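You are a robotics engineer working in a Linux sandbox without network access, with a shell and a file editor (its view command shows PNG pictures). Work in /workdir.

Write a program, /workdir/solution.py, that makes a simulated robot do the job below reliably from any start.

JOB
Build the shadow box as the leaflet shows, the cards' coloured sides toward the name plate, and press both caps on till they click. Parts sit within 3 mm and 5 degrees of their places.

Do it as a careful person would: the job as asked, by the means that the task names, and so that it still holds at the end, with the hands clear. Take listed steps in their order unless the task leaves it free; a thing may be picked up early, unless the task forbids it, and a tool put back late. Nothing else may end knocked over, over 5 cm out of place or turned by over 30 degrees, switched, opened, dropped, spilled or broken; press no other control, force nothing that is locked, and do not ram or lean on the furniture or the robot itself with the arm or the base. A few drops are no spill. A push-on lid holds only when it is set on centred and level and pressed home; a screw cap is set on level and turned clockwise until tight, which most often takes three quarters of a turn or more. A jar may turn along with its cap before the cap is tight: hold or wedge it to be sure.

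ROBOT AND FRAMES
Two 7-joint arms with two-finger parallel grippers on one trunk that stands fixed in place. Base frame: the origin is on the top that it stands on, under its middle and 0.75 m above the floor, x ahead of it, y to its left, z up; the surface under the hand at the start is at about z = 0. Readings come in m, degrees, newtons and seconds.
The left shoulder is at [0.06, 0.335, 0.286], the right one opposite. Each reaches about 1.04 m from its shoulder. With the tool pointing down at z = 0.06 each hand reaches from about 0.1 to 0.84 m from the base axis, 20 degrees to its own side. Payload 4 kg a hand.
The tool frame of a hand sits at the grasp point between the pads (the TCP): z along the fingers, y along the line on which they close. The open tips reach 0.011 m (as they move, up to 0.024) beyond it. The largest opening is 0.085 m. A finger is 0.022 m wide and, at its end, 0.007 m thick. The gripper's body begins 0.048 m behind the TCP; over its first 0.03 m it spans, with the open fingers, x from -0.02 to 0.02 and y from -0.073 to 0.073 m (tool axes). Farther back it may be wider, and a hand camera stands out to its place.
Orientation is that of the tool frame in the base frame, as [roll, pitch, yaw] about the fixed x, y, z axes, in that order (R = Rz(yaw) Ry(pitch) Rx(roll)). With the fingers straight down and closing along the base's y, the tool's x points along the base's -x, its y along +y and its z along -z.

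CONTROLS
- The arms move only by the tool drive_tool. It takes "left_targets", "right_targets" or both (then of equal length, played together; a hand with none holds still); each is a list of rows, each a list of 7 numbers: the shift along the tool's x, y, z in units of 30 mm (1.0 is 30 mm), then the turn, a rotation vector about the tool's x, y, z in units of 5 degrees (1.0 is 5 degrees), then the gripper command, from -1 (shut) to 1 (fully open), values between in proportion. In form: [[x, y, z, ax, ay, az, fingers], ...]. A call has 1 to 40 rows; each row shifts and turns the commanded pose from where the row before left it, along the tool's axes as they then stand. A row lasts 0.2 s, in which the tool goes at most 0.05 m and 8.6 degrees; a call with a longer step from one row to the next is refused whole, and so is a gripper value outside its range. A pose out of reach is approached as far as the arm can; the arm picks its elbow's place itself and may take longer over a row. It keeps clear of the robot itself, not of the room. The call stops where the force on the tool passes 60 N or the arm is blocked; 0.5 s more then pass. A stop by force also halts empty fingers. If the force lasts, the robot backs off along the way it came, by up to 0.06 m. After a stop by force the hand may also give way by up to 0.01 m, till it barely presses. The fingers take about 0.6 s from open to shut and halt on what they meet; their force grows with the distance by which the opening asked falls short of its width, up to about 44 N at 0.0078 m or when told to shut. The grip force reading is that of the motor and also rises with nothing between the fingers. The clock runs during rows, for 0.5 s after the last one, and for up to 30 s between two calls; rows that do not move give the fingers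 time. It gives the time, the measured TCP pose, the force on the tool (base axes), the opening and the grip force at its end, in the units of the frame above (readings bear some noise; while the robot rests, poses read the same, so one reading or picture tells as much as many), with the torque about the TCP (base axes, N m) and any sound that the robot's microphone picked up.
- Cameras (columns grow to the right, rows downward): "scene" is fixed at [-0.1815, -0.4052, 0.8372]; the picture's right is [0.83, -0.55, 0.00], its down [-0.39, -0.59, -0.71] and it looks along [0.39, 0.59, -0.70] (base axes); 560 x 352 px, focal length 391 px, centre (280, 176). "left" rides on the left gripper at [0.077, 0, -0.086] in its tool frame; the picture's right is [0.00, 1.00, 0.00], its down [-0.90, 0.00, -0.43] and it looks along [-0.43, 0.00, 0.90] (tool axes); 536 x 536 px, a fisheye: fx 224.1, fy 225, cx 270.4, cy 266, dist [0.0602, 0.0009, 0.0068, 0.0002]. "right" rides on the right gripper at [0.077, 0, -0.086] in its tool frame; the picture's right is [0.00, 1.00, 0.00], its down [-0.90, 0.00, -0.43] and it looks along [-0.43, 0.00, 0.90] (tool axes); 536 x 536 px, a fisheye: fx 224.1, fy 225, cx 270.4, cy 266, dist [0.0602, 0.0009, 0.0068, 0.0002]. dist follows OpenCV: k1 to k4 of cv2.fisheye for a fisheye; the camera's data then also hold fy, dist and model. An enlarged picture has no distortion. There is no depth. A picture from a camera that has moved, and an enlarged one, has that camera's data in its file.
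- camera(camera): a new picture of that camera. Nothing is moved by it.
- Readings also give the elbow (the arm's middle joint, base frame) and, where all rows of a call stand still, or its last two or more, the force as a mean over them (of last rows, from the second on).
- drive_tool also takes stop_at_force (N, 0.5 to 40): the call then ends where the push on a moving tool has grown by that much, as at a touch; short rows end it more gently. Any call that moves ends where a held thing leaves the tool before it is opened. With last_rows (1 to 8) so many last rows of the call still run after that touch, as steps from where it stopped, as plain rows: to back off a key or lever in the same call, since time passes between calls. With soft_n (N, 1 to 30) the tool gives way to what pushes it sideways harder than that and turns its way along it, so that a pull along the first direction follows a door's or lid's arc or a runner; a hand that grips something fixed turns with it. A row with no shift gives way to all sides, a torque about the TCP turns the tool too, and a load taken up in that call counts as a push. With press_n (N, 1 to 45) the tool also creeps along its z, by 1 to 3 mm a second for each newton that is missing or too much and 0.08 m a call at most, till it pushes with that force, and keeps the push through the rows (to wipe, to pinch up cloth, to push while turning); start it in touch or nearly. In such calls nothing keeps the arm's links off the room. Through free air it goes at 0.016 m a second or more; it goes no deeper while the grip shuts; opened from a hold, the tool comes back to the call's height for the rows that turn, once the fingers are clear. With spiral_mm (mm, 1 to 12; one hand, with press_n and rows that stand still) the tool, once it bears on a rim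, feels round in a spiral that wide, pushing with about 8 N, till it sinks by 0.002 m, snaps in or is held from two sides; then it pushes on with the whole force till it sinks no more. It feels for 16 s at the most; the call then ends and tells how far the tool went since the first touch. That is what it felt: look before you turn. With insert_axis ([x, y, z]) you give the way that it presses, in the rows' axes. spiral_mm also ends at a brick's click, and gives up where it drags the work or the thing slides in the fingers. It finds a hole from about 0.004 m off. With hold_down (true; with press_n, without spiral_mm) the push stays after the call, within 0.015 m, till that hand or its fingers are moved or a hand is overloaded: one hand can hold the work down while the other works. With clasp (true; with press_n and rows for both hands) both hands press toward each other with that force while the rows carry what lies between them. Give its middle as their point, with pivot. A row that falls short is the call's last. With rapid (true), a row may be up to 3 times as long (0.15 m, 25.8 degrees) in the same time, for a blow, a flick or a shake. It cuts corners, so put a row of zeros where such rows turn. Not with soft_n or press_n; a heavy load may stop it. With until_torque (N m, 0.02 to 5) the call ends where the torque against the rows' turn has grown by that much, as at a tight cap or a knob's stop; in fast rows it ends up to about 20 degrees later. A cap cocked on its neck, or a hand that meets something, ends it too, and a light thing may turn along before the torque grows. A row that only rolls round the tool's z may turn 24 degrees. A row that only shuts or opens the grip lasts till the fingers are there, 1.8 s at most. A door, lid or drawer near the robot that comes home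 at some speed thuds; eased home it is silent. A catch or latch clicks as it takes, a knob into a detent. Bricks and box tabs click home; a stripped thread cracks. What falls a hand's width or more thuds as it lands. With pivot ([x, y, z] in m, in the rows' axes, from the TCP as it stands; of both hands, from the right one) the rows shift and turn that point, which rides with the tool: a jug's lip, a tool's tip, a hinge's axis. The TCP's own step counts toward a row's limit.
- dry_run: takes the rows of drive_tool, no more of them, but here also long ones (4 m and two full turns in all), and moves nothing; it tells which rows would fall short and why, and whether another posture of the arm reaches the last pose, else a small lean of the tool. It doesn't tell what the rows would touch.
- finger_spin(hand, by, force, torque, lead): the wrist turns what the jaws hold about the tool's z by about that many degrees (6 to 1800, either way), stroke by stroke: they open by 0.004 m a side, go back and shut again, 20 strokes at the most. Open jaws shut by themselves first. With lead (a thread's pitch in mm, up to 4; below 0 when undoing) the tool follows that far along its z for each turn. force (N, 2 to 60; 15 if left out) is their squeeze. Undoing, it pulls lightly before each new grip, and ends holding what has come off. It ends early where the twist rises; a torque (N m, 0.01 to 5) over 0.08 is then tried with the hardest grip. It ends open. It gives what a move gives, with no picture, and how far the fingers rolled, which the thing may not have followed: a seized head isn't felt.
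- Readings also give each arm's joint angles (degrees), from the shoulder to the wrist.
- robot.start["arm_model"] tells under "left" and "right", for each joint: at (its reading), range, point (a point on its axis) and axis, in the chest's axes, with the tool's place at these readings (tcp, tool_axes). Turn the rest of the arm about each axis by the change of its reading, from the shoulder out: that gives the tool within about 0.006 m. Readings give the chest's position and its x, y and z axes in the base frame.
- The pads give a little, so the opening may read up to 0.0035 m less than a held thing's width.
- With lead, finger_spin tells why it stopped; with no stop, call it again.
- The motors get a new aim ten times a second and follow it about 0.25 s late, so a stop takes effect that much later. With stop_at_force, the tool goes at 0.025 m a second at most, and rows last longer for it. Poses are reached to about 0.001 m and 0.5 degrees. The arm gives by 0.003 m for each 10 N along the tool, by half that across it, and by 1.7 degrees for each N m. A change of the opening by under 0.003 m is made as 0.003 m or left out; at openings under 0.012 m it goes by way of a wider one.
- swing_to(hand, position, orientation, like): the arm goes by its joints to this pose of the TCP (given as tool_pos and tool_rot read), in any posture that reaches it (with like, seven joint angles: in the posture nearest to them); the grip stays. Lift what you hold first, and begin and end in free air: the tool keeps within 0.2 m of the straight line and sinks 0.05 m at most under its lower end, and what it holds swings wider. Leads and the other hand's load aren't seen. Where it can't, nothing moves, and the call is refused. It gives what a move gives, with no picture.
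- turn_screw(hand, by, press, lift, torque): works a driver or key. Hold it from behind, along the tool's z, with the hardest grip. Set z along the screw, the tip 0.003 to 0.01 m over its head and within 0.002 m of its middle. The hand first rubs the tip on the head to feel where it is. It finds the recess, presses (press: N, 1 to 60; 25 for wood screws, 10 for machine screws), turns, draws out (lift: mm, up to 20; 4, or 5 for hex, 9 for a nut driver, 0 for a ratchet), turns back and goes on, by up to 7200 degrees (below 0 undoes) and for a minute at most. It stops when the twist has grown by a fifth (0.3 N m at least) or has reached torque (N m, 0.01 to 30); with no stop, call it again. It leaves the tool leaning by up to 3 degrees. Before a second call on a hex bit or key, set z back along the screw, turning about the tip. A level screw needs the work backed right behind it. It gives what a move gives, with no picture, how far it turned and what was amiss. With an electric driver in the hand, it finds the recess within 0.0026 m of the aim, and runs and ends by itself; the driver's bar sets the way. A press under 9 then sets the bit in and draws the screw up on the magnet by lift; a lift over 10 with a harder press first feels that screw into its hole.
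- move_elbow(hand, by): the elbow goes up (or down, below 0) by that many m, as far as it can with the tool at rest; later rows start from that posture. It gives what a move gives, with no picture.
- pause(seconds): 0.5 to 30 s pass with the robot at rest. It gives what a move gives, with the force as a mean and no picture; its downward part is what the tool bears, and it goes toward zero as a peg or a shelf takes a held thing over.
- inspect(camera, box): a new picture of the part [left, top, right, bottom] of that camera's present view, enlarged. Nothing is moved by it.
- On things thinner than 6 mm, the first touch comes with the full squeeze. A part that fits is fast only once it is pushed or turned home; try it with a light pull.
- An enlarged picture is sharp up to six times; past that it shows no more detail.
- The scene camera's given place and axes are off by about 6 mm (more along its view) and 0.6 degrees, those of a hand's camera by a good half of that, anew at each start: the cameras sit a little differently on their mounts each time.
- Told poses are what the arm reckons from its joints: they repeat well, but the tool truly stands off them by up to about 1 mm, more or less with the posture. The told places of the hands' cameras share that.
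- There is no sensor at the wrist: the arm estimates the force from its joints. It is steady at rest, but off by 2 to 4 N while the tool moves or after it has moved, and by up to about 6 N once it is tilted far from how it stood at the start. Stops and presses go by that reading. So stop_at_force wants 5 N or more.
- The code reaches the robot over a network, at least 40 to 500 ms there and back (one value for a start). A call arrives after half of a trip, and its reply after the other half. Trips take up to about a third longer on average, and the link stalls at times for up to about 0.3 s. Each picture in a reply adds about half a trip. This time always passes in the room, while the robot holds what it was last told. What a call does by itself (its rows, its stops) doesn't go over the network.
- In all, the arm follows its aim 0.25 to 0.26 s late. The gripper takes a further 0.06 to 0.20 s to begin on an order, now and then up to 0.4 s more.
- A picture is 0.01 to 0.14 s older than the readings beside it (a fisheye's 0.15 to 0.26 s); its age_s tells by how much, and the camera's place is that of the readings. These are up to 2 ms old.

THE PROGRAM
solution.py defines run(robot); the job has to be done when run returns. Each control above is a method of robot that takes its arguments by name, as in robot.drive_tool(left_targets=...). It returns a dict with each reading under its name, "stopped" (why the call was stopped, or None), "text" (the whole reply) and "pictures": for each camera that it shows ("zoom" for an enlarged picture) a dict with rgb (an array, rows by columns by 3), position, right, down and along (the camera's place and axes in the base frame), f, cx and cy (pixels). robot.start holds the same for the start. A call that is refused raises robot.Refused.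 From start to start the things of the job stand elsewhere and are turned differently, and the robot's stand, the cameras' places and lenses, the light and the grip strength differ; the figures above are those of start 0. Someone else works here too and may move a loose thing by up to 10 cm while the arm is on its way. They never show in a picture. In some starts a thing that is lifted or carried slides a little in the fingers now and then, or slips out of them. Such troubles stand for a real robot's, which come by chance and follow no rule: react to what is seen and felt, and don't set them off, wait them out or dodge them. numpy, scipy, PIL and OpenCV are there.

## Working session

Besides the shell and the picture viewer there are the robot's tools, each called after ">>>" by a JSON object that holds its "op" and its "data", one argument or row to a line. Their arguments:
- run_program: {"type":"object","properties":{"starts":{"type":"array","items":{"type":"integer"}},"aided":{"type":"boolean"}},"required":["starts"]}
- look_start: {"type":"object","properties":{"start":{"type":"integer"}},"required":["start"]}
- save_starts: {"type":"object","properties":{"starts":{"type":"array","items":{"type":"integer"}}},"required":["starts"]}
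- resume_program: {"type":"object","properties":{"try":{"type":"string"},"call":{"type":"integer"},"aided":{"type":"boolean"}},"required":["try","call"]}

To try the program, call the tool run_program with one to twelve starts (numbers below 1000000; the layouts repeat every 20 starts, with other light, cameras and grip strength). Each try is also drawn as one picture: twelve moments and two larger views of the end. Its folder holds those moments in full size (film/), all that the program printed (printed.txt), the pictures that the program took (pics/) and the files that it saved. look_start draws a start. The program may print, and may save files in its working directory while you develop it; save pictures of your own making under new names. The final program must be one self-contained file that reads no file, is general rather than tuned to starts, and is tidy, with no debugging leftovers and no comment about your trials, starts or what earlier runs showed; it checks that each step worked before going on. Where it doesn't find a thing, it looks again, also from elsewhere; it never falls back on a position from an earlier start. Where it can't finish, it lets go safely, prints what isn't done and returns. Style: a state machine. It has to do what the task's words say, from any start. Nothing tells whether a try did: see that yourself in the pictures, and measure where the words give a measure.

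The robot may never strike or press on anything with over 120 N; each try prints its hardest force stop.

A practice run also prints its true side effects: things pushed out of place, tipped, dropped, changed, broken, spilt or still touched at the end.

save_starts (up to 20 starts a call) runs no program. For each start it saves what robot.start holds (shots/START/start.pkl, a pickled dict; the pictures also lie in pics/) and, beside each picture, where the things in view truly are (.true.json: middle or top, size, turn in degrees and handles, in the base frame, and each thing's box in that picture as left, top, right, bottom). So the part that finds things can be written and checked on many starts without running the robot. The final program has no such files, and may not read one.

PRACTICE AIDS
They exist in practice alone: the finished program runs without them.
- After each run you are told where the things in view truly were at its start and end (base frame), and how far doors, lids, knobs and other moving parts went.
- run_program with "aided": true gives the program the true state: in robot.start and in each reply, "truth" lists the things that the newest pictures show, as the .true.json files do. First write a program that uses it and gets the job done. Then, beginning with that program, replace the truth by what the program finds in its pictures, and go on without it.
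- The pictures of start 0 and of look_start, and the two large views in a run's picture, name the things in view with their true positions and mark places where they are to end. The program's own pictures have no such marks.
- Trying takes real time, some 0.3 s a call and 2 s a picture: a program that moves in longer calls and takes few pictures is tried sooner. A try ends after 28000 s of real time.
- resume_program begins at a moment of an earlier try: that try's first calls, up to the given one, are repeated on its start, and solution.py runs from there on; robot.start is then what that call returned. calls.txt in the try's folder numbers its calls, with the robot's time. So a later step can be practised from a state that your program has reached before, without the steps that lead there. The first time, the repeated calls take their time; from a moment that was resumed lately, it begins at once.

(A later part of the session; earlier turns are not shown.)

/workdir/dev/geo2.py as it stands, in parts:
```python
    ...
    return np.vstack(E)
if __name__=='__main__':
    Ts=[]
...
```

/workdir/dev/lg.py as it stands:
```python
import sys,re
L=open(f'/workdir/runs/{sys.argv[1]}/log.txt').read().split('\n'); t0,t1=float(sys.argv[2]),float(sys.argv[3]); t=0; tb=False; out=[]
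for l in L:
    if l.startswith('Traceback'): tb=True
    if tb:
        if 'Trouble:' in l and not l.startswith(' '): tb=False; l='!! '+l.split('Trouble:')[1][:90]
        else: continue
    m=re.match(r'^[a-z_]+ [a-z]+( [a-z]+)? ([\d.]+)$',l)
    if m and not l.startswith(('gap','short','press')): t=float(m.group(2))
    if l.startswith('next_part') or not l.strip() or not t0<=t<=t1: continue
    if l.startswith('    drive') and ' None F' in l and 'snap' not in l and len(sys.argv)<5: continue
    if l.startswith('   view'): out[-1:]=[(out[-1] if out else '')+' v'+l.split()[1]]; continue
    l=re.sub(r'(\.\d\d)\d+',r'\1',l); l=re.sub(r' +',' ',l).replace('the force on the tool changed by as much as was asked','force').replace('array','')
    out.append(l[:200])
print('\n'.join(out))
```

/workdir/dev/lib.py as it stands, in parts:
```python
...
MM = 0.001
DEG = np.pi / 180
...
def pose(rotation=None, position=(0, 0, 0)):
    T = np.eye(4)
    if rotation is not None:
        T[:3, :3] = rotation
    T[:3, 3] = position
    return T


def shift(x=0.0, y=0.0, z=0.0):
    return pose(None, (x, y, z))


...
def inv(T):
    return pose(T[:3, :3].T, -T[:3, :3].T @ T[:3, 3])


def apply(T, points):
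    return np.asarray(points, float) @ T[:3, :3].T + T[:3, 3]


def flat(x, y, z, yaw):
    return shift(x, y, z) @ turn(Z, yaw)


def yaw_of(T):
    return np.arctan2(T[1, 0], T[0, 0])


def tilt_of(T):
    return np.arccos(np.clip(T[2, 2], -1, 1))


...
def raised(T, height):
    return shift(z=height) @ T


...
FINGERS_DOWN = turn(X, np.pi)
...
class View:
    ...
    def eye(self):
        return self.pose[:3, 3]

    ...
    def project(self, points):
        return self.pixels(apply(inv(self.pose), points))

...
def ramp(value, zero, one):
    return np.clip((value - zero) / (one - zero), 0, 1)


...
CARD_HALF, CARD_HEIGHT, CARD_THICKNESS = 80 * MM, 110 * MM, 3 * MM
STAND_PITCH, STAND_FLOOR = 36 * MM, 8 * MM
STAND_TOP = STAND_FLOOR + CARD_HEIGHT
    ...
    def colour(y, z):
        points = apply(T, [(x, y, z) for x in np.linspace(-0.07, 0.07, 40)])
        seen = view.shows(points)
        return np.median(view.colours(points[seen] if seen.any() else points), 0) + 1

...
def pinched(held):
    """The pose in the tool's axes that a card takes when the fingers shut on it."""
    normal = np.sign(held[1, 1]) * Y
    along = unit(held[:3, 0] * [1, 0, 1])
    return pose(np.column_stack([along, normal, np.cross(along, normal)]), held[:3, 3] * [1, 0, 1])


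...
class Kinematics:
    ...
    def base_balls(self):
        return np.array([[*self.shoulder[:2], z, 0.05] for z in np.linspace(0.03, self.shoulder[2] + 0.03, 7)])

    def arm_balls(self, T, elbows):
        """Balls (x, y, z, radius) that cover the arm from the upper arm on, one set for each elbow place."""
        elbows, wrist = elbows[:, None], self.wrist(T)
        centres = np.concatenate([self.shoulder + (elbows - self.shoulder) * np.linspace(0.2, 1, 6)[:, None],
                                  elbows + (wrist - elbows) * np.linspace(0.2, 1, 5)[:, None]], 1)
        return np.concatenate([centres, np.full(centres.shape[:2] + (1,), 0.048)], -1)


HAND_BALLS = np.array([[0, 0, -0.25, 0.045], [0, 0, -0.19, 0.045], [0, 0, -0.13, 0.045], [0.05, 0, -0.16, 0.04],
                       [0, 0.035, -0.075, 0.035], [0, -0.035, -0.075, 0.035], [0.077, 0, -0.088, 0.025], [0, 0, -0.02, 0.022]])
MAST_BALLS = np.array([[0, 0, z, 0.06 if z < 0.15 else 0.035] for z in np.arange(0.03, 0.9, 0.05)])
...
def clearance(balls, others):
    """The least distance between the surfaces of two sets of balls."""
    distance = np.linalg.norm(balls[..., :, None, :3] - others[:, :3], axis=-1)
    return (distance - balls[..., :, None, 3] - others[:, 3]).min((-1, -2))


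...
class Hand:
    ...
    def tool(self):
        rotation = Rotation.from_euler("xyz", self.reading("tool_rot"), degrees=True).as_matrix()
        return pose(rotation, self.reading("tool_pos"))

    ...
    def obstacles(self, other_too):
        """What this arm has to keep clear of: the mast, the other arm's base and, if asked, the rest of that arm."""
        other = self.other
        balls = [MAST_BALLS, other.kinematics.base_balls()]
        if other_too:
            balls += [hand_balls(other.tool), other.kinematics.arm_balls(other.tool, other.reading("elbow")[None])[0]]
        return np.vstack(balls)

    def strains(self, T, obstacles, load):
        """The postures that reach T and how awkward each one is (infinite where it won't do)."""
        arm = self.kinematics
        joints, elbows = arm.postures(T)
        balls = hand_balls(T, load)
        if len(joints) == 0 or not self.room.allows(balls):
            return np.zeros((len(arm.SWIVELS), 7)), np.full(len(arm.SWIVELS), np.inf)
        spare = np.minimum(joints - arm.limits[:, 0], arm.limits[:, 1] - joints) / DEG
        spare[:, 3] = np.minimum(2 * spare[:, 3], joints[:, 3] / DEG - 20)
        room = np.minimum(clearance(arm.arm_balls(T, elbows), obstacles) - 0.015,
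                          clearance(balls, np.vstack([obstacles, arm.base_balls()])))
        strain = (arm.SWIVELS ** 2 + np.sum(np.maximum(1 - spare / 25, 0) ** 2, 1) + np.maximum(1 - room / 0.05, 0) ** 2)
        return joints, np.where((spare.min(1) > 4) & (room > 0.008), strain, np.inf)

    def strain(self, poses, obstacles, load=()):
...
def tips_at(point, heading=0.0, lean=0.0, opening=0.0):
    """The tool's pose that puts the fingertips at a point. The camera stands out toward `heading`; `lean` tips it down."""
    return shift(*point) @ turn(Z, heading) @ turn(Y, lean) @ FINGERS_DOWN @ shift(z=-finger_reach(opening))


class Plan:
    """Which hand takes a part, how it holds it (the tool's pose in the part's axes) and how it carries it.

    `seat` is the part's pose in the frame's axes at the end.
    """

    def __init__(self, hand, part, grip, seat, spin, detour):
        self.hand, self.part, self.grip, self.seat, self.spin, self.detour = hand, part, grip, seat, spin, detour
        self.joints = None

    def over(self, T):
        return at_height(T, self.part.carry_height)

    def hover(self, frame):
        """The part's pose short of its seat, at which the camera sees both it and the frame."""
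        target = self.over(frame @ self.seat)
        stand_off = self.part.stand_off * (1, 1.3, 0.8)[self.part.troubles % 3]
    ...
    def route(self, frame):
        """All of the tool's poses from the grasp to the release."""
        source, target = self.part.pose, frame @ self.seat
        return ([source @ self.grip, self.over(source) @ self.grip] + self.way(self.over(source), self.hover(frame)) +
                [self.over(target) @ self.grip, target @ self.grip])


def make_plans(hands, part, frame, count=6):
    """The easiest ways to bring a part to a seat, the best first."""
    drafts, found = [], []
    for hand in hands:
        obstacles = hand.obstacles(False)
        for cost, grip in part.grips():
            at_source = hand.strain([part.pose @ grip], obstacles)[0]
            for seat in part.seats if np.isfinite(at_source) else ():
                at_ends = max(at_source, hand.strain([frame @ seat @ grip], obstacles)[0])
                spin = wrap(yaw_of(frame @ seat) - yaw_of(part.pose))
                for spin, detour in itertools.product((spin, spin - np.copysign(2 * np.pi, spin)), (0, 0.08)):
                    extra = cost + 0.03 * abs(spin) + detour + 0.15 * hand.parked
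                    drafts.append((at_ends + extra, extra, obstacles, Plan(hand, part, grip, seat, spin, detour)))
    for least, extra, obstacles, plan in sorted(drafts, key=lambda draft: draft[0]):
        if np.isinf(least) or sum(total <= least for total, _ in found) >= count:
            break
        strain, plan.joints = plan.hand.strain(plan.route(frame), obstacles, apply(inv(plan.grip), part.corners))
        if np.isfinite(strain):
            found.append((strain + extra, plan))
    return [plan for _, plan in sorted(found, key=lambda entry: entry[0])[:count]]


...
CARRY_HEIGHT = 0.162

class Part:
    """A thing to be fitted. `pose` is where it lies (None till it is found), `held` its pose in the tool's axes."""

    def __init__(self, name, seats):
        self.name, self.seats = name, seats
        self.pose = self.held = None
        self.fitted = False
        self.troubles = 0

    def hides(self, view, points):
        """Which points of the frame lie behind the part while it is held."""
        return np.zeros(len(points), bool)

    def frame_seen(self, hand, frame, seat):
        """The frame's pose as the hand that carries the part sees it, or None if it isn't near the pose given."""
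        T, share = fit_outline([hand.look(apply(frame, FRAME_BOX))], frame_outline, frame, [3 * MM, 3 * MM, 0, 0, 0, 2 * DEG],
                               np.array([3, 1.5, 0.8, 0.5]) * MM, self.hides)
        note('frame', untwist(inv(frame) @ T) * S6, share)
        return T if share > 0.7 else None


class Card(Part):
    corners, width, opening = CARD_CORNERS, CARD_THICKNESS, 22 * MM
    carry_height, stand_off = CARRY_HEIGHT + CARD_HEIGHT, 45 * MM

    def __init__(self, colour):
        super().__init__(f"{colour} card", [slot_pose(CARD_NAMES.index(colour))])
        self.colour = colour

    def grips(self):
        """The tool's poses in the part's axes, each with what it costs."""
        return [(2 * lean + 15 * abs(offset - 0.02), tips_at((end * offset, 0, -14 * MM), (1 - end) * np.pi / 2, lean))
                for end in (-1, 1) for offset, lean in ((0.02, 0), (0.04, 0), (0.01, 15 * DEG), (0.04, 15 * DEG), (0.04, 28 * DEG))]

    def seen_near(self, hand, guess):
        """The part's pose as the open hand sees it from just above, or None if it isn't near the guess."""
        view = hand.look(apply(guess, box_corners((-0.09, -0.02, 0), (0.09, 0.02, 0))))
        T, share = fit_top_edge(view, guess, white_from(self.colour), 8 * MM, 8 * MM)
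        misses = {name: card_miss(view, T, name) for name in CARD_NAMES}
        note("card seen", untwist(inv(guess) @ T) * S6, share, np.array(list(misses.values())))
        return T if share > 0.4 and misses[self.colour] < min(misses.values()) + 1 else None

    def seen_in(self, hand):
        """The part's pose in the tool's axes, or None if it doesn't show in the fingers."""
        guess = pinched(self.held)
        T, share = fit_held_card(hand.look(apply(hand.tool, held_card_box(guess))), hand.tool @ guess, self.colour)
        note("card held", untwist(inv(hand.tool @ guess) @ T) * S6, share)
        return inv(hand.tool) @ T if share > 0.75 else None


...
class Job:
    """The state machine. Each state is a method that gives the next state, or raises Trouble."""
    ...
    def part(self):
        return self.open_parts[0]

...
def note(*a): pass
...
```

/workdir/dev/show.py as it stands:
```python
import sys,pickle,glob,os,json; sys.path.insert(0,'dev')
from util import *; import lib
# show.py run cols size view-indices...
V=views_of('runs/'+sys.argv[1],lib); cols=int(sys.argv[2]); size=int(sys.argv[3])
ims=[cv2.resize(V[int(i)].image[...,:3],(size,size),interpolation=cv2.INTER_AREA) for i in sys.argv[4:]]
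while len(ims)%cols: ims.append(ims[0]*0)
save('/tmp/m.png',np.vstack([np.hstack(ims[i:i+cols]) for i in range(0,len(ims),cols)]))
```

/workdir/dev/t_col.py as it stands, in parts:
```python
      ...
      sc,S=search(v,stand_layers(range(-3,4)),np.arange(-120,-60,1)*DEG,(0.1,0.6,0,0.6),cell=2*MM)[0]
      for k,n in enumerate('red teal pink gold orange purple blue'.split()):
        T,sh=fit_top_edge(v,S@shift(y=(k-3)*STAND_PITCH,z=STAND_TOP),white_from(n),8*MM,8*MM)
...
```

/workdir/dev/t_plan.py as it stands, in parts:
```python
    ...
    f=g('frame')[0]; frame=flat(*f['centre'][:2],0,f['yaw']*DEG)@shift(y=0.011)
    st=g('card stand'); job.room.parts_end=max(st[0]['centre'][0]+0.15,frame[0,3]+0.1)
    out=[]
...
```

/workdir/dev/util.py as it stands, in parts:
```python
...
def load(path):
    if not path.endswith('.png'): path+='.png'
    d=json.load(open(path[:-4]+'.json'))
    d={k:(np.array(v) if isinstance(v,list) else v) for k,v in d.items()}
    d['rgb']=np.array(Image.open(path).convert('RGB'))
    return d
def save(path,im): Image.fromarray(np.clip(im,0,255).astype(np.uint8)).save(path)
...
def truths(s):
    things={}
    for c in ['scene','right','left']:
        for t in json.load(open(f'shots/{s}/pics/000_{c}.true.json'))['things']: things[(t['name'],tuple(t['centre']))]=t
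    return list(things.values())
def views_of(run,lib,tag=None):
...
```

```bash
cd /workdir && cut -c1-330 runs/016_start18/log.txt
```

```text
left parked [0.26 0.66 0.36] [0.1  0.39 0.7 ]
-90 0 0.22 ok  75 ok  61 ok  52 ok  44 ok  37 ok  32 
-90 0 0.26 ok  51 ok  34 ok  23 ok  12 NO   3 right hand would fall short: row 2 (row 2: the arm would meet the other arm; short by 0.129 m and 0.0 degrees; another posture of the arm reaches the last pose)
-90 0 0.3 ok  35 NO  16 right hand would fall short: row 2 (row 2: the arm would meet the other arm; short by 0.107 m and 0.0 degrees; another posture of the arm reaches the last pose)
-90 0 0.34 NO  32 right hand would fall short: row 1, 2 (row 1: joint 4, 6 at its end (1 is at the shoulder); short by 0.034 m and 0.0 degrees; another posture of the arm reaches the last pose)
-90 0 0.38 NO  41 right hand would fall short: row 1, 2 (row 1: joint 4, 6 at its end (1 is at the shoulder); short by 0.079 m and 0.0 degrees; no clear posture reaches the last pose from here; it does with the tool turned by [15.0, 0.0, 0.0] degrees about the base axes)
-90 0 0.42 NO  62 right hand would fall short: row 1, 2 (row 1: the arm is stretched; short by 0.123 m and 0.0 degrees; no clear posture reaches the last pose from here; it does with the tool turned by [30.0, 0.0, 0.0] degrees about the base axes)
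-90 20 0.22 ok 101 ok  89 ok  81 ok  75 ok  69 ok  65 
-90 20 0.26 ok  72 ok  58 ok  48 ok  40 ok  33 ok  27 
-90 20 0.3 ok  48 ok  32 ok  20 NO   9 right hand would fall short: row 2 (row 2: the arm would meet the other arm; short by 0.157 m and 0.0 degrees; another posture of the arm reaches the last pose)
-90 20 0.34 ok  35 NO  16 right hand would fall short: row 2 (row 2: the arm would meet the other arm; short by 0.115 m and 0.0 degrees; another posture of the arm reaches the last pose)
-90 20 0.38 ok  33 ok  14 NO  -0 right hand would fall short: row 2 (row 2: the arm would meet the other arm; short by 0.148 m and 0.0 degrees; no clear posture reaches the last pose from here; it does with the tool turned by [0.0, 14.0, 5.0] degrees about the base axes)
-90 20 0.42 ok  45 ok  28 ok  15 NO   4 right hand would fall short: row 2 (row 2: the arm would meet the other arm; short by 0.088 m and 0.0 degrees; no clear posture reaches the last pose from here; it does with the tool turned by [0.0, 14.0, 5.0] degrees about the base axes)
-90 -20 0.22 NO  55 right hand would fall short: row 1, 2 (row 1: joint 6 at its end (1 is at the shoulder); short by 0.014 m and 6.0 degrees; another posture of the arm reaches the last pose)
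-90 -20 0.26 NO  38 right hand would fall short: row 1, 2 (row 1: joint 6 at its end (1 is at the shoulder); short by 0.036 m and 9.0 degrees; another posture of the arm reaches the last pose)
-90 -20 0.3 NO  32 right hand would fall short: row 1, 2 (row 1: joint 6 at its end (1 is at the shoulder); short by 0.065 m and 11.0 degrees; no clear posture reaches the last pose from here; it does with the tool turned by [30.0, 0.0, 0.0] degrees about the base axes)
-90 -20 0.34 NO  40 right hand would fall short: row 1, 2 (row 1: joint 6 at its end (1 is at the shoulder); short by 0.097 m and 13.0 degrees; no clear posture reaches the last pose from here; it does with the tool turned by [30.0, 0.0, 0.0] degrees about the base axes)
-90 -20 0.38 NO  59 right hand would fall short: row 1, 2 (row 1: joint 6 at its end (1 is at the shoulder); short by 0.132 m and 14.0 degrees; no clear posture reaches the last pose from here)
-90 -20 0.42 NO  86 right hand would fall short: row 1, 2 (row 1: joint 6 at its end (1 is at the shoulder); short by 0.168 m and 14.0 degrees; no clear posture reaches the last pose from here)
90 0 0.22 ok  73 ok  54 ok  41 ok  28 NO  16 right hand would fall short: row 2 (row 2: the arm would meet the other arm; short by 0.058 m and 0.0 degrees; no clear posture reaches the last pose from here; it does with the tool turned by [0.0, 15.0, 0.0] degrees about the base axes)
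90 0 0.26 ok  51 ok  34 ok  23 NO  12 right hand would fall short: row 2 (row 2: the arm would meet the other arm; short by 0.062 m and 0.0 degrees; no clear posture reaches the last pose from here; it does with the tool turned by [0.0, 15.0, 0.0] degrees about the base axes)
90 0 0.3 ok  35 NO  16 right hand would fall short: row 2 (row 2: the arm would meet the other arm; short by 0.109 m and 0.0 degrees; another posture of the arm reaches the last pose)
90 0 0.34 NO  32 right hand would fall short: row 1, 2 (row 1: joint 4 at its end (1 is at the shoulder); short by 0.034 m and 0.0 degrees; another posture of the arm reaches the last pose)
90 0 0.38 NO  41 right hand would fall short: row 1, 2 (row 1: joint 4, 6 at its end (1 is at the shoulder); short by 0.079 m and 0.0 degrees; no clear posture reaches the last pose from here; it does with the tool turned by [15.0, 0.0, 0.0] degrees about the base axes)
90 0 0.42 NO  62 right hand would fall short: row 1, 2 (row 1: joint 4 at its end (1 is at the shoulder); short by 0.122 m and 0.0 degrees; no clear posture reaches the last pose from here; it does with the tool turned by [30.0, 0.0, 0.0] degrees about the base axes)
90 20 0.22 NO  55 right hand would fall short: row 1, 2 (row 1: joint 6 at its end (1 is at the shoulder); short by 0.014 m and 6.0 degrees; another posture of the arm reaches the last pose)
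90 20 0.26 NO  38 right hand would fall short: row 1, 2 (row 1: joint 6 at its end (1 is at the shoulder); short by 0.036 m and 9.0 degrees; another posture of the arm reaches the last pose)
90 20 0.3 NO  32 right hand would fall short: row 1, 2 (row 1: joint 6 at its end (1 is at the shoulder); short by 0.065 m and 11.0 degrees; no clear posture reaches the last pose from here; it does with the tool turned by [30.0, 0.0, 0.0] degrees about the base axes)
90 20 0.34 NO  40 right hand would fall short: row 1, 2 (row 1: joint 6 at its end (1 is at the shoulder); short by 0.097 m and 13.0 degrees; no clear posture reaches the last pose from here; it does with the tool turned by [30.0, 0.0, 0.0] degrees about the base axes)
90 20 0.38 NO  59 right hand would fall short: row 1, 2 (row 1: joint 6 at its end (1 is at the shoulder); short by 0.131 m and 14.0 degrees; no clear posture reaches the last pose from here)
90 20 0.42 NO  86 right hand would fall short: row 1, 2 (row 1: joint 6 at its end (1 is at the shoulder); short by 0.167 m and 14.0 degrees; no clear posture reaches the last pose from here)
90 -20 0.22 ok  94 ok  76 ok  63 ok  51 ok  40 ok  29 
90 -20 0.26 ok  72 ok  58 ok  46 ok  32 ok  18 NO   5 right hand would fall short: row 2 (row 2: the arm would meet the other arm; short by 0.087 m and 0.0 degrees; no clear posture reaches the last pose from here; it does with the tool turned by [0.0, 14.0, 5.0] degrees about the base axes)
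90 -20 0.3 ok  48 ok  32 ok  20 NO   9 right hand would fall short: row 2 (row 2: the arm would meet the other arm; short by 0.157 m and 0.0 degrees; no clear posture reaches the last pose from here; it does with the tool turned by [0.0, 14.0, 5.0] degrees about the base axes)
90 -20 0.34 ok  35 NO  16 right hand would fall short: row 2 (row 2: the arm would meet the other arm; short by 0.115 m and 0.0 degrees; another posture of the arm reaches the last pose)
90 -20 0.38 ok  33 ok  14 NO  -0 right hand would fall short: row 2 (row 2: the arm would meet the other arm; short by 0.148 m and 0.0 degrees; no clear posture reaches the last pose from here; it does with the tool turned by [0.0, 14.0, 5.0] degrees about the base axes)
90 -20 0.42 ok  45 ok  28 ok  15 NO   4 right hand would fall short: row 2 (row 2: the arm would meet the robot's body; short by 0.016 m and 0.0 degrees; no clear posture reaches the last pose from here; it does with the tool turned by [0.0, 14.0, 5.0] degrees about the base axes)
left -90 0 0.45 ok 260 ok 256 ok 252 ok 248 ok 245 ok 241 ok 237 ok 234 NO 231 left hand would fall short: row 2 (row 2: joint 4 at its end (1 is at the shoulder); short by 0.019 m and 0.0 degrees; no clear posture reaches the last pose from here; it does with the tool turned by [-11.0, -11.0, 0.0] degrees about the base axes)
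left -90 0 0.25 ok 262 ok 257 ok 253 ok 248 ok 244 ok 240 ok 236 ok 232 NO 228 left hand would fall short: row 2 (row 2: joint 4 at its end (1 is at the shoulder); short by 0.011 m and 0.0 degrees; no clear posture reaches the last pose from here; it does with the tool turned by [-11.0, 11.0, 0.0] degrees about the base axes)
left -90 20 0.4 ok 252 ok 247 ok 242 ok 237 ok 232 NO 227 left hand would fall short: row 2 (row 2: joint 4 at its end (1 is at the shoulder); short by 0.018 m and 0.0 degrees; no clear posture reaches the last pose from here; it does with the tool turned by [-15.0, 0.0, 0.0] degrees about the base axes)
left -90 20 0.27 ok 261 ok 258 ok 255 ok 252 ok 249 ok 246 ok 243 ok 241 ok 238 ok 236 ok 234 NO 232 left hand would fall short: row 2 (row 2: joint 4 at its end (1 is at the shoulder); short by 0.005 m and 0.0 degrees; no clear posture reaches the last pose from here; it does with the tool turned by [0.0, 14.0, 5.0] degrees abo
left 90 0 0.45 ok 260 ok 256 ok 252 ok 248 ok 245 ok 241 ok 237 ok 234 NO 231 left hand would fall short: row 2 (row 2: joint 4 at its end (1 is at the shoulder); short by 0.016 m and 0.0 degrees; no clear posture reaches the last pose from here; it does with the tool turned by [0.0, 15.0, 0.0] degrees about the base axes)
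left 90 0 0.25 ok 262 ok 257 ok 253 ok 248 ok 244 ok 240 ok 236 ok 232 NO 228 left hand would fall short: row 2 (row 2: joint 4 at its end (1 is at the shoulder); short by 0.01 m and 0.0 degrees; no clear posture reaches the last pose from here; it does with the tool turned by [0.0, 15.0, 0.0] degrees about the base axes)
left 90 20 0.4 ok 262 ok 259 ok 256 ok 253 ok 251 ok 248 ok 246 ok 243 ok 241 ok 239 ok 237 ok 236 ok 234 NO 233 left hand would fall short: row 2 (row 2: joint 4 at its end (1 is at the shoulder); short by 0.018 m and 0.0 degrees; no clear posture reaches the last pose from here; it does with the tool turned by [0.0, 14.0, -5.0
left 90 20 0.27 ok 253 ok 249 ok 244 ok 239 ok 234 NO 229 left hand would fall short: row 2 (row 2: joint 4 at its end (1 is at the shoulder); short by 0.016 m and 0.0 degrees; no clear posture reaches the last pose from here; it does with the tool turned by [0.0, 14.0, -5.0] degrees about the base axes)
```

```bash
cd /workdir && python dev/lg.py 015_start12 0 2000 | grep -A9 "reach red card" | head -30; python dev/lg.py 015_start12 0 2000 | grep -A9 "reach orange card" | head -12
```

```text
reach red card 242.3
 make_plans 6 [('right', ([46.21, 0. , 9.18, -0. , 15. , 0. ]), 2, 0)]
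pick red card 262.4 v28
card seen [ 0. -0.39 0. 0. 0. -0.06] 1.0 [5. 3.38 3.39 0.08 5. 5. 5. ]
gap 0.00
carry red card 276.7
line_up red card 278.9 v29
frame [-0.23 0.46 0. 0. 0. 0.02] 0.92 v30
card held [-4.86 0.15 0.47 -0.14 -1.4 -0.03] 0.89
insert_card red card 281.4
reach orange card 194.4
 make_plans 6 [('left', ([20., 0., 10., -0., 0., 0.]), 2, 0)]
pick orange card 212.6 v23
card seen [-0. 0.04 0. 0. 0. 0.07] 1.0 [5. 5. 0.04 3.33 5. 5. 3.16]
gap 0.00
carry orange card 223.0
line_up orange card 225.1 v24
frame [0.7 0. 0. 0. 0. 0.03] 0.95 v25
card held [ 0.11 -0.01 0.34 0.09 0.31 -0.04] 1.0
insert_card orange card 227.5
```

```bash
cd /workdir && python dev/show.py 015_start12 2 536 24 25 29 30
```

```text
(no output)
```

View /tmp/m.png

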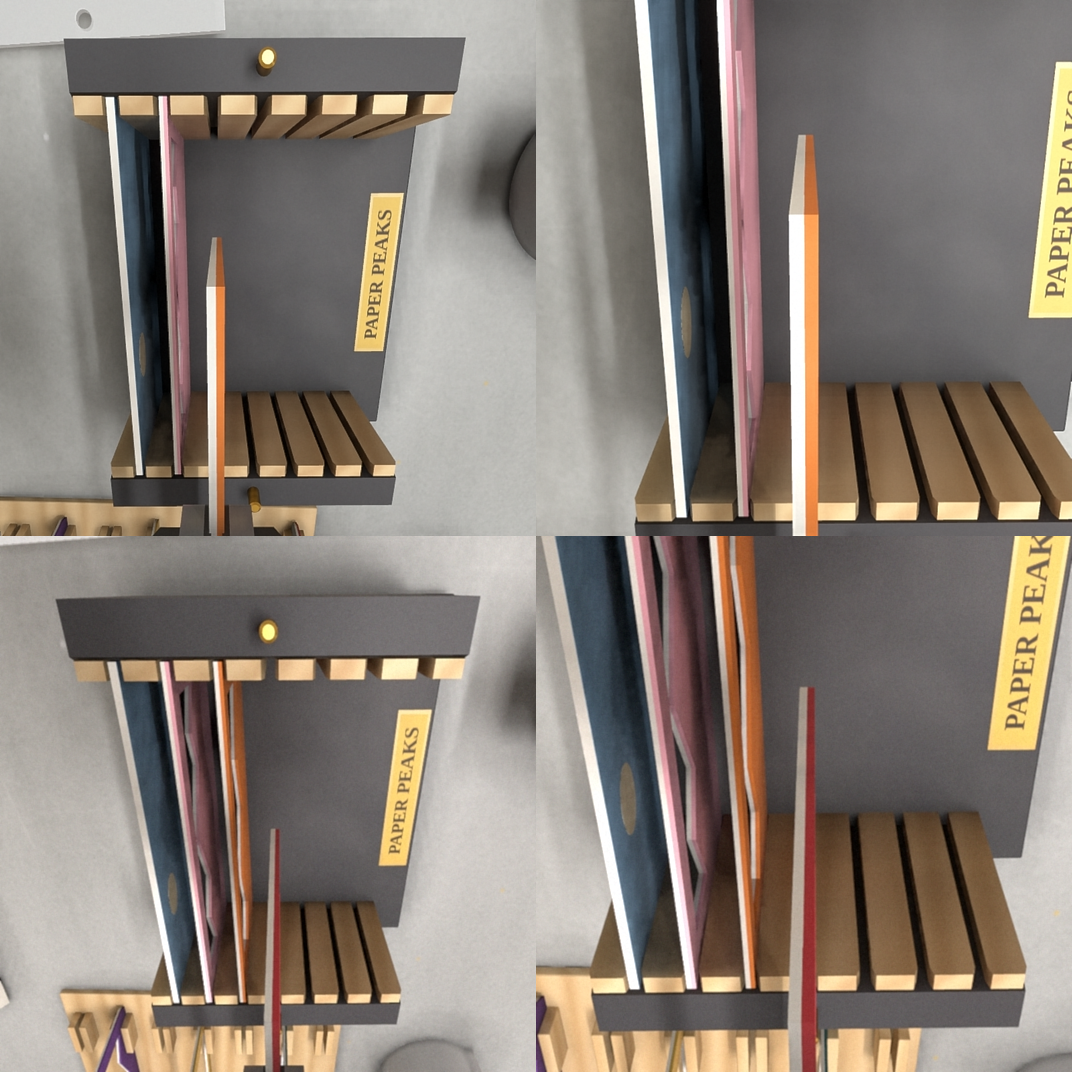

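```bash
cd /workdir && cat > /tmp/t4.py <<'EOF'
import sys; sys.path.insert(0,'dev')
from util import *; import lib; from lib import *
np.set_printoptions(suppress=True,linewidth=200,precision=0)
V=views_of('runs/015_start12',lib)
ims=[]
for i in (29,30,31):
    v=V[i]; held=v.meta['job']['part']['held']; T=v.tool@pinched(held); eye=apply(inv(T),v.eye); print(i,v.tag,eye*1e3,v.focal)
    c=v.project(apply(T,[(80e-3,0,0),(80e-3,0,-0.11),(53e-3,0,0)])); print(c)
    x0=int(c[0,0]); im=v.image[376:536,x0-50:x0+50,:3]; ims.append(cv2.resize(im,None,fx=4,fy=4,interpolation=cv2.INTER_CUBIC))
    if i>29:
      for dx in (-6,6): print(v.image[440:536:4,x0+dx-2:x0+dx+3,:3].mean((1,2)))
save('/tmp/m.png',np.hstack(ims))
EOF
python /tmp/t4.py
```

```text
29 line_up [145.  -2.  72.] [491. 491.]
[[271. 484.]
 [274. 284.]
 [273. 570.]]
30 line_up [145.  -2.  72.] [855. 855.]
[[264. 485.]
 [270. 136.]
 [267. 635.]]
[176. 175. 175. 177. 178. 176. 174. 176. 177. 179. 177. 175. 182. 179. 178. 175. 172. 170. 170. 166. 163. 158. 158. 157.]
[81. 81. 82. 81. 82. 80. 79. 81. 81. 81. 82. 82. 90. 87. 88. 85. 83. 84. 83. 82. 82. 79. 79. 77.]
31 insert_card [151.  -2.  68.] [886. 886.]
[[266. 530.]
 [272. 136.]
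 [270. 672.]]
[204. 203. 206. 205. 206. 204. 203. 205. 203. 202. 207. 187. 186. 182. 181. 177. 175. 173. 171. 169. 168. 166. 164. 163.]
[95. 95. 97. 97. 95. 96. 96. 95. 97. 96. 97. 93. 91. 92. 92. 90. 89. 87. 88. 86. 84. 84. 83. 82.]
```

View /tmp/m.png

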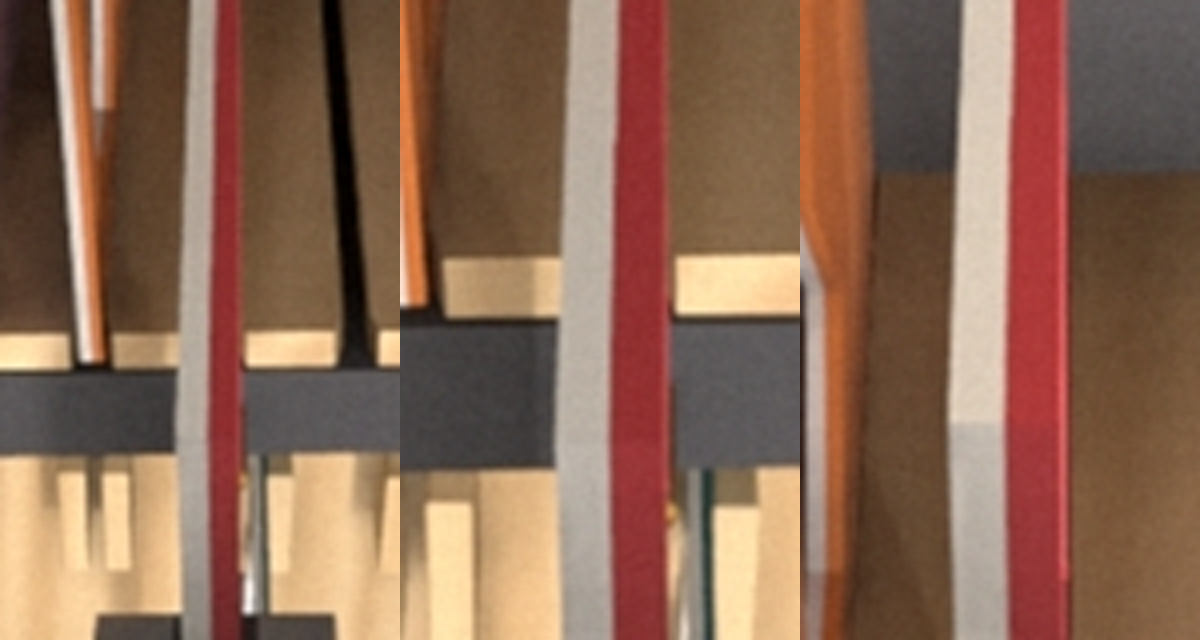

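```bash
cd /workdir && python - <<'EOF'
import re
p='src/55_hand.py'; s=open(p).read()
s=s.replace('''        spare[:, 3] = np.minimum(2 * spare[:, 3], joints[:, 3] / DEG - 20)
        room = np.minimum(clearance(arm.arm_balls(T, elbows), obstacles) - 0.015,
                          clearance(balls, np.vstack([obstacles, arm.base_balls()])))
        strain = (arm.SWIVELS ** 2 + np.sum(np.maximum(1 - spare / 25, 0) ** 2, 1) + np.maximum(1 - room / 0.05, 0) ** 2)
        return joints, np.where((spare.min(1) > 4) & (room > 0.008), strain, np.inf)
''','''        spare[:, 3] = np.minimum(4 + 2 * spare[:, 3], joints[:, 3] / DEG - 20)
        room = np.minimum(clearance(arm.arm_balls(T, elbows), obstacles), clearance(balls, np.vstack([obstacles, arm.base_balls()])))
        strain = arm.SWIVELS ** 2 + np.sum(ramp(spare, 25, 0) ** 2, 1) + ramp(room, 0.06, 0.015) ** 2
        return joints, np.where((spare.min(1) > 4) & (room > 0.022), strain, np.inf)
''')
open(p,'w').write(s)
p='src/59_kinds.py'; s=open(p).read()
s=s.replace('''        return [(2 * lean + 15 * abs(offset - 0.02), tips_at((end * offset, 0, -14 * MM), (1 - end) * np.pi / 2, lean))
                for end in (-1, 1) for offset, lean in ((0.02, 0), (0.04, 0), (0.01, 15 * DEG), (0.04, 15 * DEG), (0.04, 28 * DEG))]
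''','''        grips = []
        for lean, beyond in itertools.product(np.array([0, 10, 19, 27]) * DEG, np.array([17, 35, 52, 70, 85]) * MM):
            offset = CARD_HALF + beyond - apply(tips_at((0, 0, 0), 0, lean), CAMERA_PLACE)[0]
            if offset < 56 * MM - 15 * MM * lean:
                grips += [(0.5 * lean + 12 * beyond, tips_at((end * offset, 0, -14 * MM), (1 - end) * np.pi / 2, lean)) for end in (-1, 1)]
        return grips
''')
s=s.replace('''class Part:
    """A thing to be fitted. `pose` is where it lies (None till it is found), `held` its pose in the tool's axes."""
''','''class Part:
    """A thing to be fitted. `pose` is where it lies (None till it is found), `held` its pose in the tool's axes."""

    let_go_heights = (0.0,)
''')
s=s.replace('''    carry_height, stand_off = CARRY_HEIGHT + CARD_HEIGHT, 45 * MM
''','''    carry_height, stand_off = CARRY_HEIGHT + CARD_HEIGHT, 45 * MM
    let_go_heights = (0.0, 15 * MM, 30 * MM)
''')
open(p,'w').write(s)
p='src/50_arm.py'; s=open(p).read()
s=s.replace('''HAND_BALLS = np''','''CAMERA_PLACE = (0.077, 0, -0.086)
HAND_BALLS = np''').replace("[0.077, 0, -0.088, 0.025]","[*CAMERA_PLACE, 0.025]")
open(p,'w').write(s)
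p='src/58_plan.py'; s=open(p).read()
s=s.replace('''    `seat` is the part's pose in the frame's axes at the end.
    """

    def __init__(self, hand, part, grip, seat, spin, detour):
        self.hand, self.part, self.grip, self.seat, self.spin, self.detour = hand, part, grip, seat, spin, detour
''','''    `seat` is the part's pose in the frame's axes at the end. Where the arm can't fold far enough to take a card all the
    way down, it lets it glide the last `let_go_height` of its slot.
    """

    def __init__(self, hand, part, grip, seat, let_go_height, spin, detour):
        self.hand, self.part, self.grip, self.seat, self.let_go_height = hand, part, grip, seat, let_go_height
        self.spin, self.detour = spin, detour
''')
s=s.replace("[self.over(target) @ self.grip, target @ self.grip])","[self.over(target) @ self.grip, raised(target, self.let_go_height) @ self.grip])")
s=s.replace('''            for seat in part.seats if np.isfinite(at_source) else ():
                at_ends = max(at_source, hand.strain([frame @ seat @ grip], obstacles)[0])
''','''            for seat, height in itertools.product(part.seats, part.let_go_heights) if np.isfinite(at_source) else ():
                at_ends = max(at_source, hand.strain([raised(frame @ seat, height) @ grip], obstacles)[0])
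''').replace('''extra = cost + 0.03 * abs(spin) + detour + 0.15 * hand.parked''','''extra = cost + 30 * height + 0.03 * abs(spin) + detour + 0.15 * hand.parked''').replace("Plan(hand, part, grip, seat, spin, detour)","Plan(hand, part, grip, seat, height, spin, detour)")
open(p,'w').write(s)
EOF
cat > dev/mklib.sh <<'EOF'
cd /workdir; (cat src/[0-9]*.py; echo "def note(*a): pass"; echo "S6=np.array([1e3,1e3,1e3,57.3,57.3,57.3])") > dev/lib.py
EOF
chmod +x dev/mklib.sh; dev/mklib.sh
cat > dev/t_cardplan.py <<'EOF'
import sys,pickle,time; sys.path.insert(0,'dev')
from util import *; from lib import *; import lib
S6=np.array([1e3,1e3,1e3,57.3,57.3,57.3]); np.set_printoptions(suppress=True,linewidth=170,precision=0)
class R: pass
ORDER='red teal pink gold orange purple blue'.split()
def setup(s):
    r=R(); r.start=pickle.load(open(f'shots/{s%20}/start.pkl','rb')); job=Job(r); T=truths(s%20)
    g=lambda n:[t for t in T if n in t['name']]
    f=g('frame')[0]; frame=flat(*f['centre'][:2],0,f['yaw']*DEG)@shift(y=0.011)
    st=g('card stand')[0]; stand=flat(*st['centre'][:2],STAND_TOP,st['yaw']*DEG)
    if s>=20:
        rs=np.random.RandomState(s); sx=rs.choice([0.275,0.275,0.275,0.33,0.377])+rs.uniform(-.004,.004); fy=rs.uniform(-0.09,0.15)
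        frame=flat(max(0.178,sx-rs.uniform(0,0.135)),fy,0,rs.uniform(-np.pi,np.pi))@shift(y=0.011); stand=flat(sx,fy+rs.uniform(.23,.31),STAND_TOP,rs.uniform(-105,-73)*DEG)
    job.room.parts_end=max(stand[0,3]+0.15,frame[0,3]+0.1)
    for c in job.cards: c.pose=stand@shift(y=(ORDER.index(c.colour)-3)*STAND_PITCH)
    return job,frame
if __name__=='__main__':
  for s in range(int(sys.argv[1]),int(sys.argv[2])):
    job,frame=setup(s); out=[]; t0=time.time()
    for c in job.cards:
        if s>=20 and c.colour not in('red','teal','pink','blue'): continue
        P=make_plans(job.hands,c,frame)
        if not P: out.append(c.colour+' NONE'+str(c.pose[:2,3]*1e3)+str(frame[:2,3]*1e3)+'%.0f'%(yaw_of(frame)/DEG)); continue
        pl=P[0]; h=pl.hand; sr=h.strain(pl.route(frame),h.obstacles(False))[0]
        Tt=c.pose@pl.grip; eye=apply(pl.grip,CAMERA_PLACE)
        if abs(eye[0])>(0.1 if s<20 else 0.14) or pl.let_go_height or sr>(0.7 if s<20 else 1.5):
            out.append(f"{c.colour[:3]} {h.side[0]} l{tilt_of(pl.grip@FINGERS_DOWN)/DEG:.0f} e{eye[0]*1e3:.0f} s{sr:.1f} h{pl.let_go_height*1e3:.0f} n{len(P)}")
    if out: print(s,' | '.join(out))
EOF
python dev/t_cardplan.py 0 20; python dev/t_cardplan.py 20 140
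```

```text
0 red l l27 e-115 s0.1 h0 n6
2 red r l19 e115 s0.4 h0 n6 | tea l l27 e115 s0.2 h0 n6
3 red r l19 e132 s0.1 h0 n6
9 red l l27 e165 s0.5 h0 n6 | tea r l27 e97 s0.8 h0 n6
10 red r l19 e150 s0.6 h0 n6
11 red l l27 e-165 s0.4 h0 n6 | tea l l27 e-150 s0.2 h0 n6
12 red r l27 e165 s0.4 h0 n6
16 red l l27 e115 s0.2 h0 n6
18 red l l10 e-132 s0.7 h15 n6 | tea l l10 e-97 s0.7 h30 n2
19 red l l27 e-150 s0.1 h0 n6 | tea l l27 e-115 s0.2 h0 n6
26 red l l27 e-165 s0.7 h0 n5
35 red l l27 e-165 s0.2 h0 n6
38 red NONE[170. 428.][184. 138.]-35
51 red l l27 e165 s1.1 h0 n6 | tea l l27 e165 s0.3 h0 n6
57 red l l27 e-165 s0.5 h0 n6
60 blue NONE[380. 244.][178.  -2.]24 | pink NONE[237. 251.][178.  -2.]24
62 red l l27 e-165 s0.4 h0 n6 | tea l l27 e-150 s0.2 h0 n6
73 red l l27 e150 s0.5 h0 n6 | teal NONE[204. 289.][193.  44.]-3
75 red NONE[169. 363.][241.  98.]-52
78 red l l19 e-97 s0.7 h15 n3
79 red l l27 e-165 s0.7 h0 n6
83 red NONE[168. 352.][189. 112.]-81
84 red l l27 e165 s1.1 h0 n6 | tea l l27 e165 s0.3 h0 n6
92 teal NONE[207. 213.][179. -44.]-177
97 red l l19 e-150 s0.6 h0 n6
103 blue NONE[378. 239.][172. -40.]31
107 red l l27 e165 s0.2 h0 n6
109 red l l19 e-150 s0.8 h0 n6
110 blue NONE[385. 242.][169. -18.]128
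114 red l l27 e-165 s0.5 h0 n6 | tea l l27 e-150 s0.3 h0 n6
115 red NONE[169. 296.][198. -12.]-179
117 red l l27 e165 s0.5 h0 n6
119 red l l27 e-150 s0.1 h0 n6
120 red r l19 e150 s0.2 h0 n6
123 red r l27 e165 s0.3 h0 n6
125 red r l27 e165 s1.1 h0 n6
127 blue NONE[379. 278.][177.  42.]176 | pink NONE[235. 286.][177.  42.]176 | red NONE[164. 290.][177.  42.]176
129 red l l27 e-165 s0.3 h0 n6
130 blu l l19 e-150 s0.7 h0 n6
132 red NONE[164. 333.][200.  21.]-65
133 red NONE[167. 431.][185. 145.]-40
```

```bash
cd /workdir && python dev/lg.py 015_start8 240 275 | head -5;  python dev/show.py 015_start8 2 700 25 26
```

```text
look_again orange card 242.8
find_cards orange card 244.7 v24
 search (0.42, ([277.5, 252.5]), 92) v25
 search (0.47, ([275.5, 256.5]), 92) v26
 search (0.47, ([275.5, 256.5]), 92)
```

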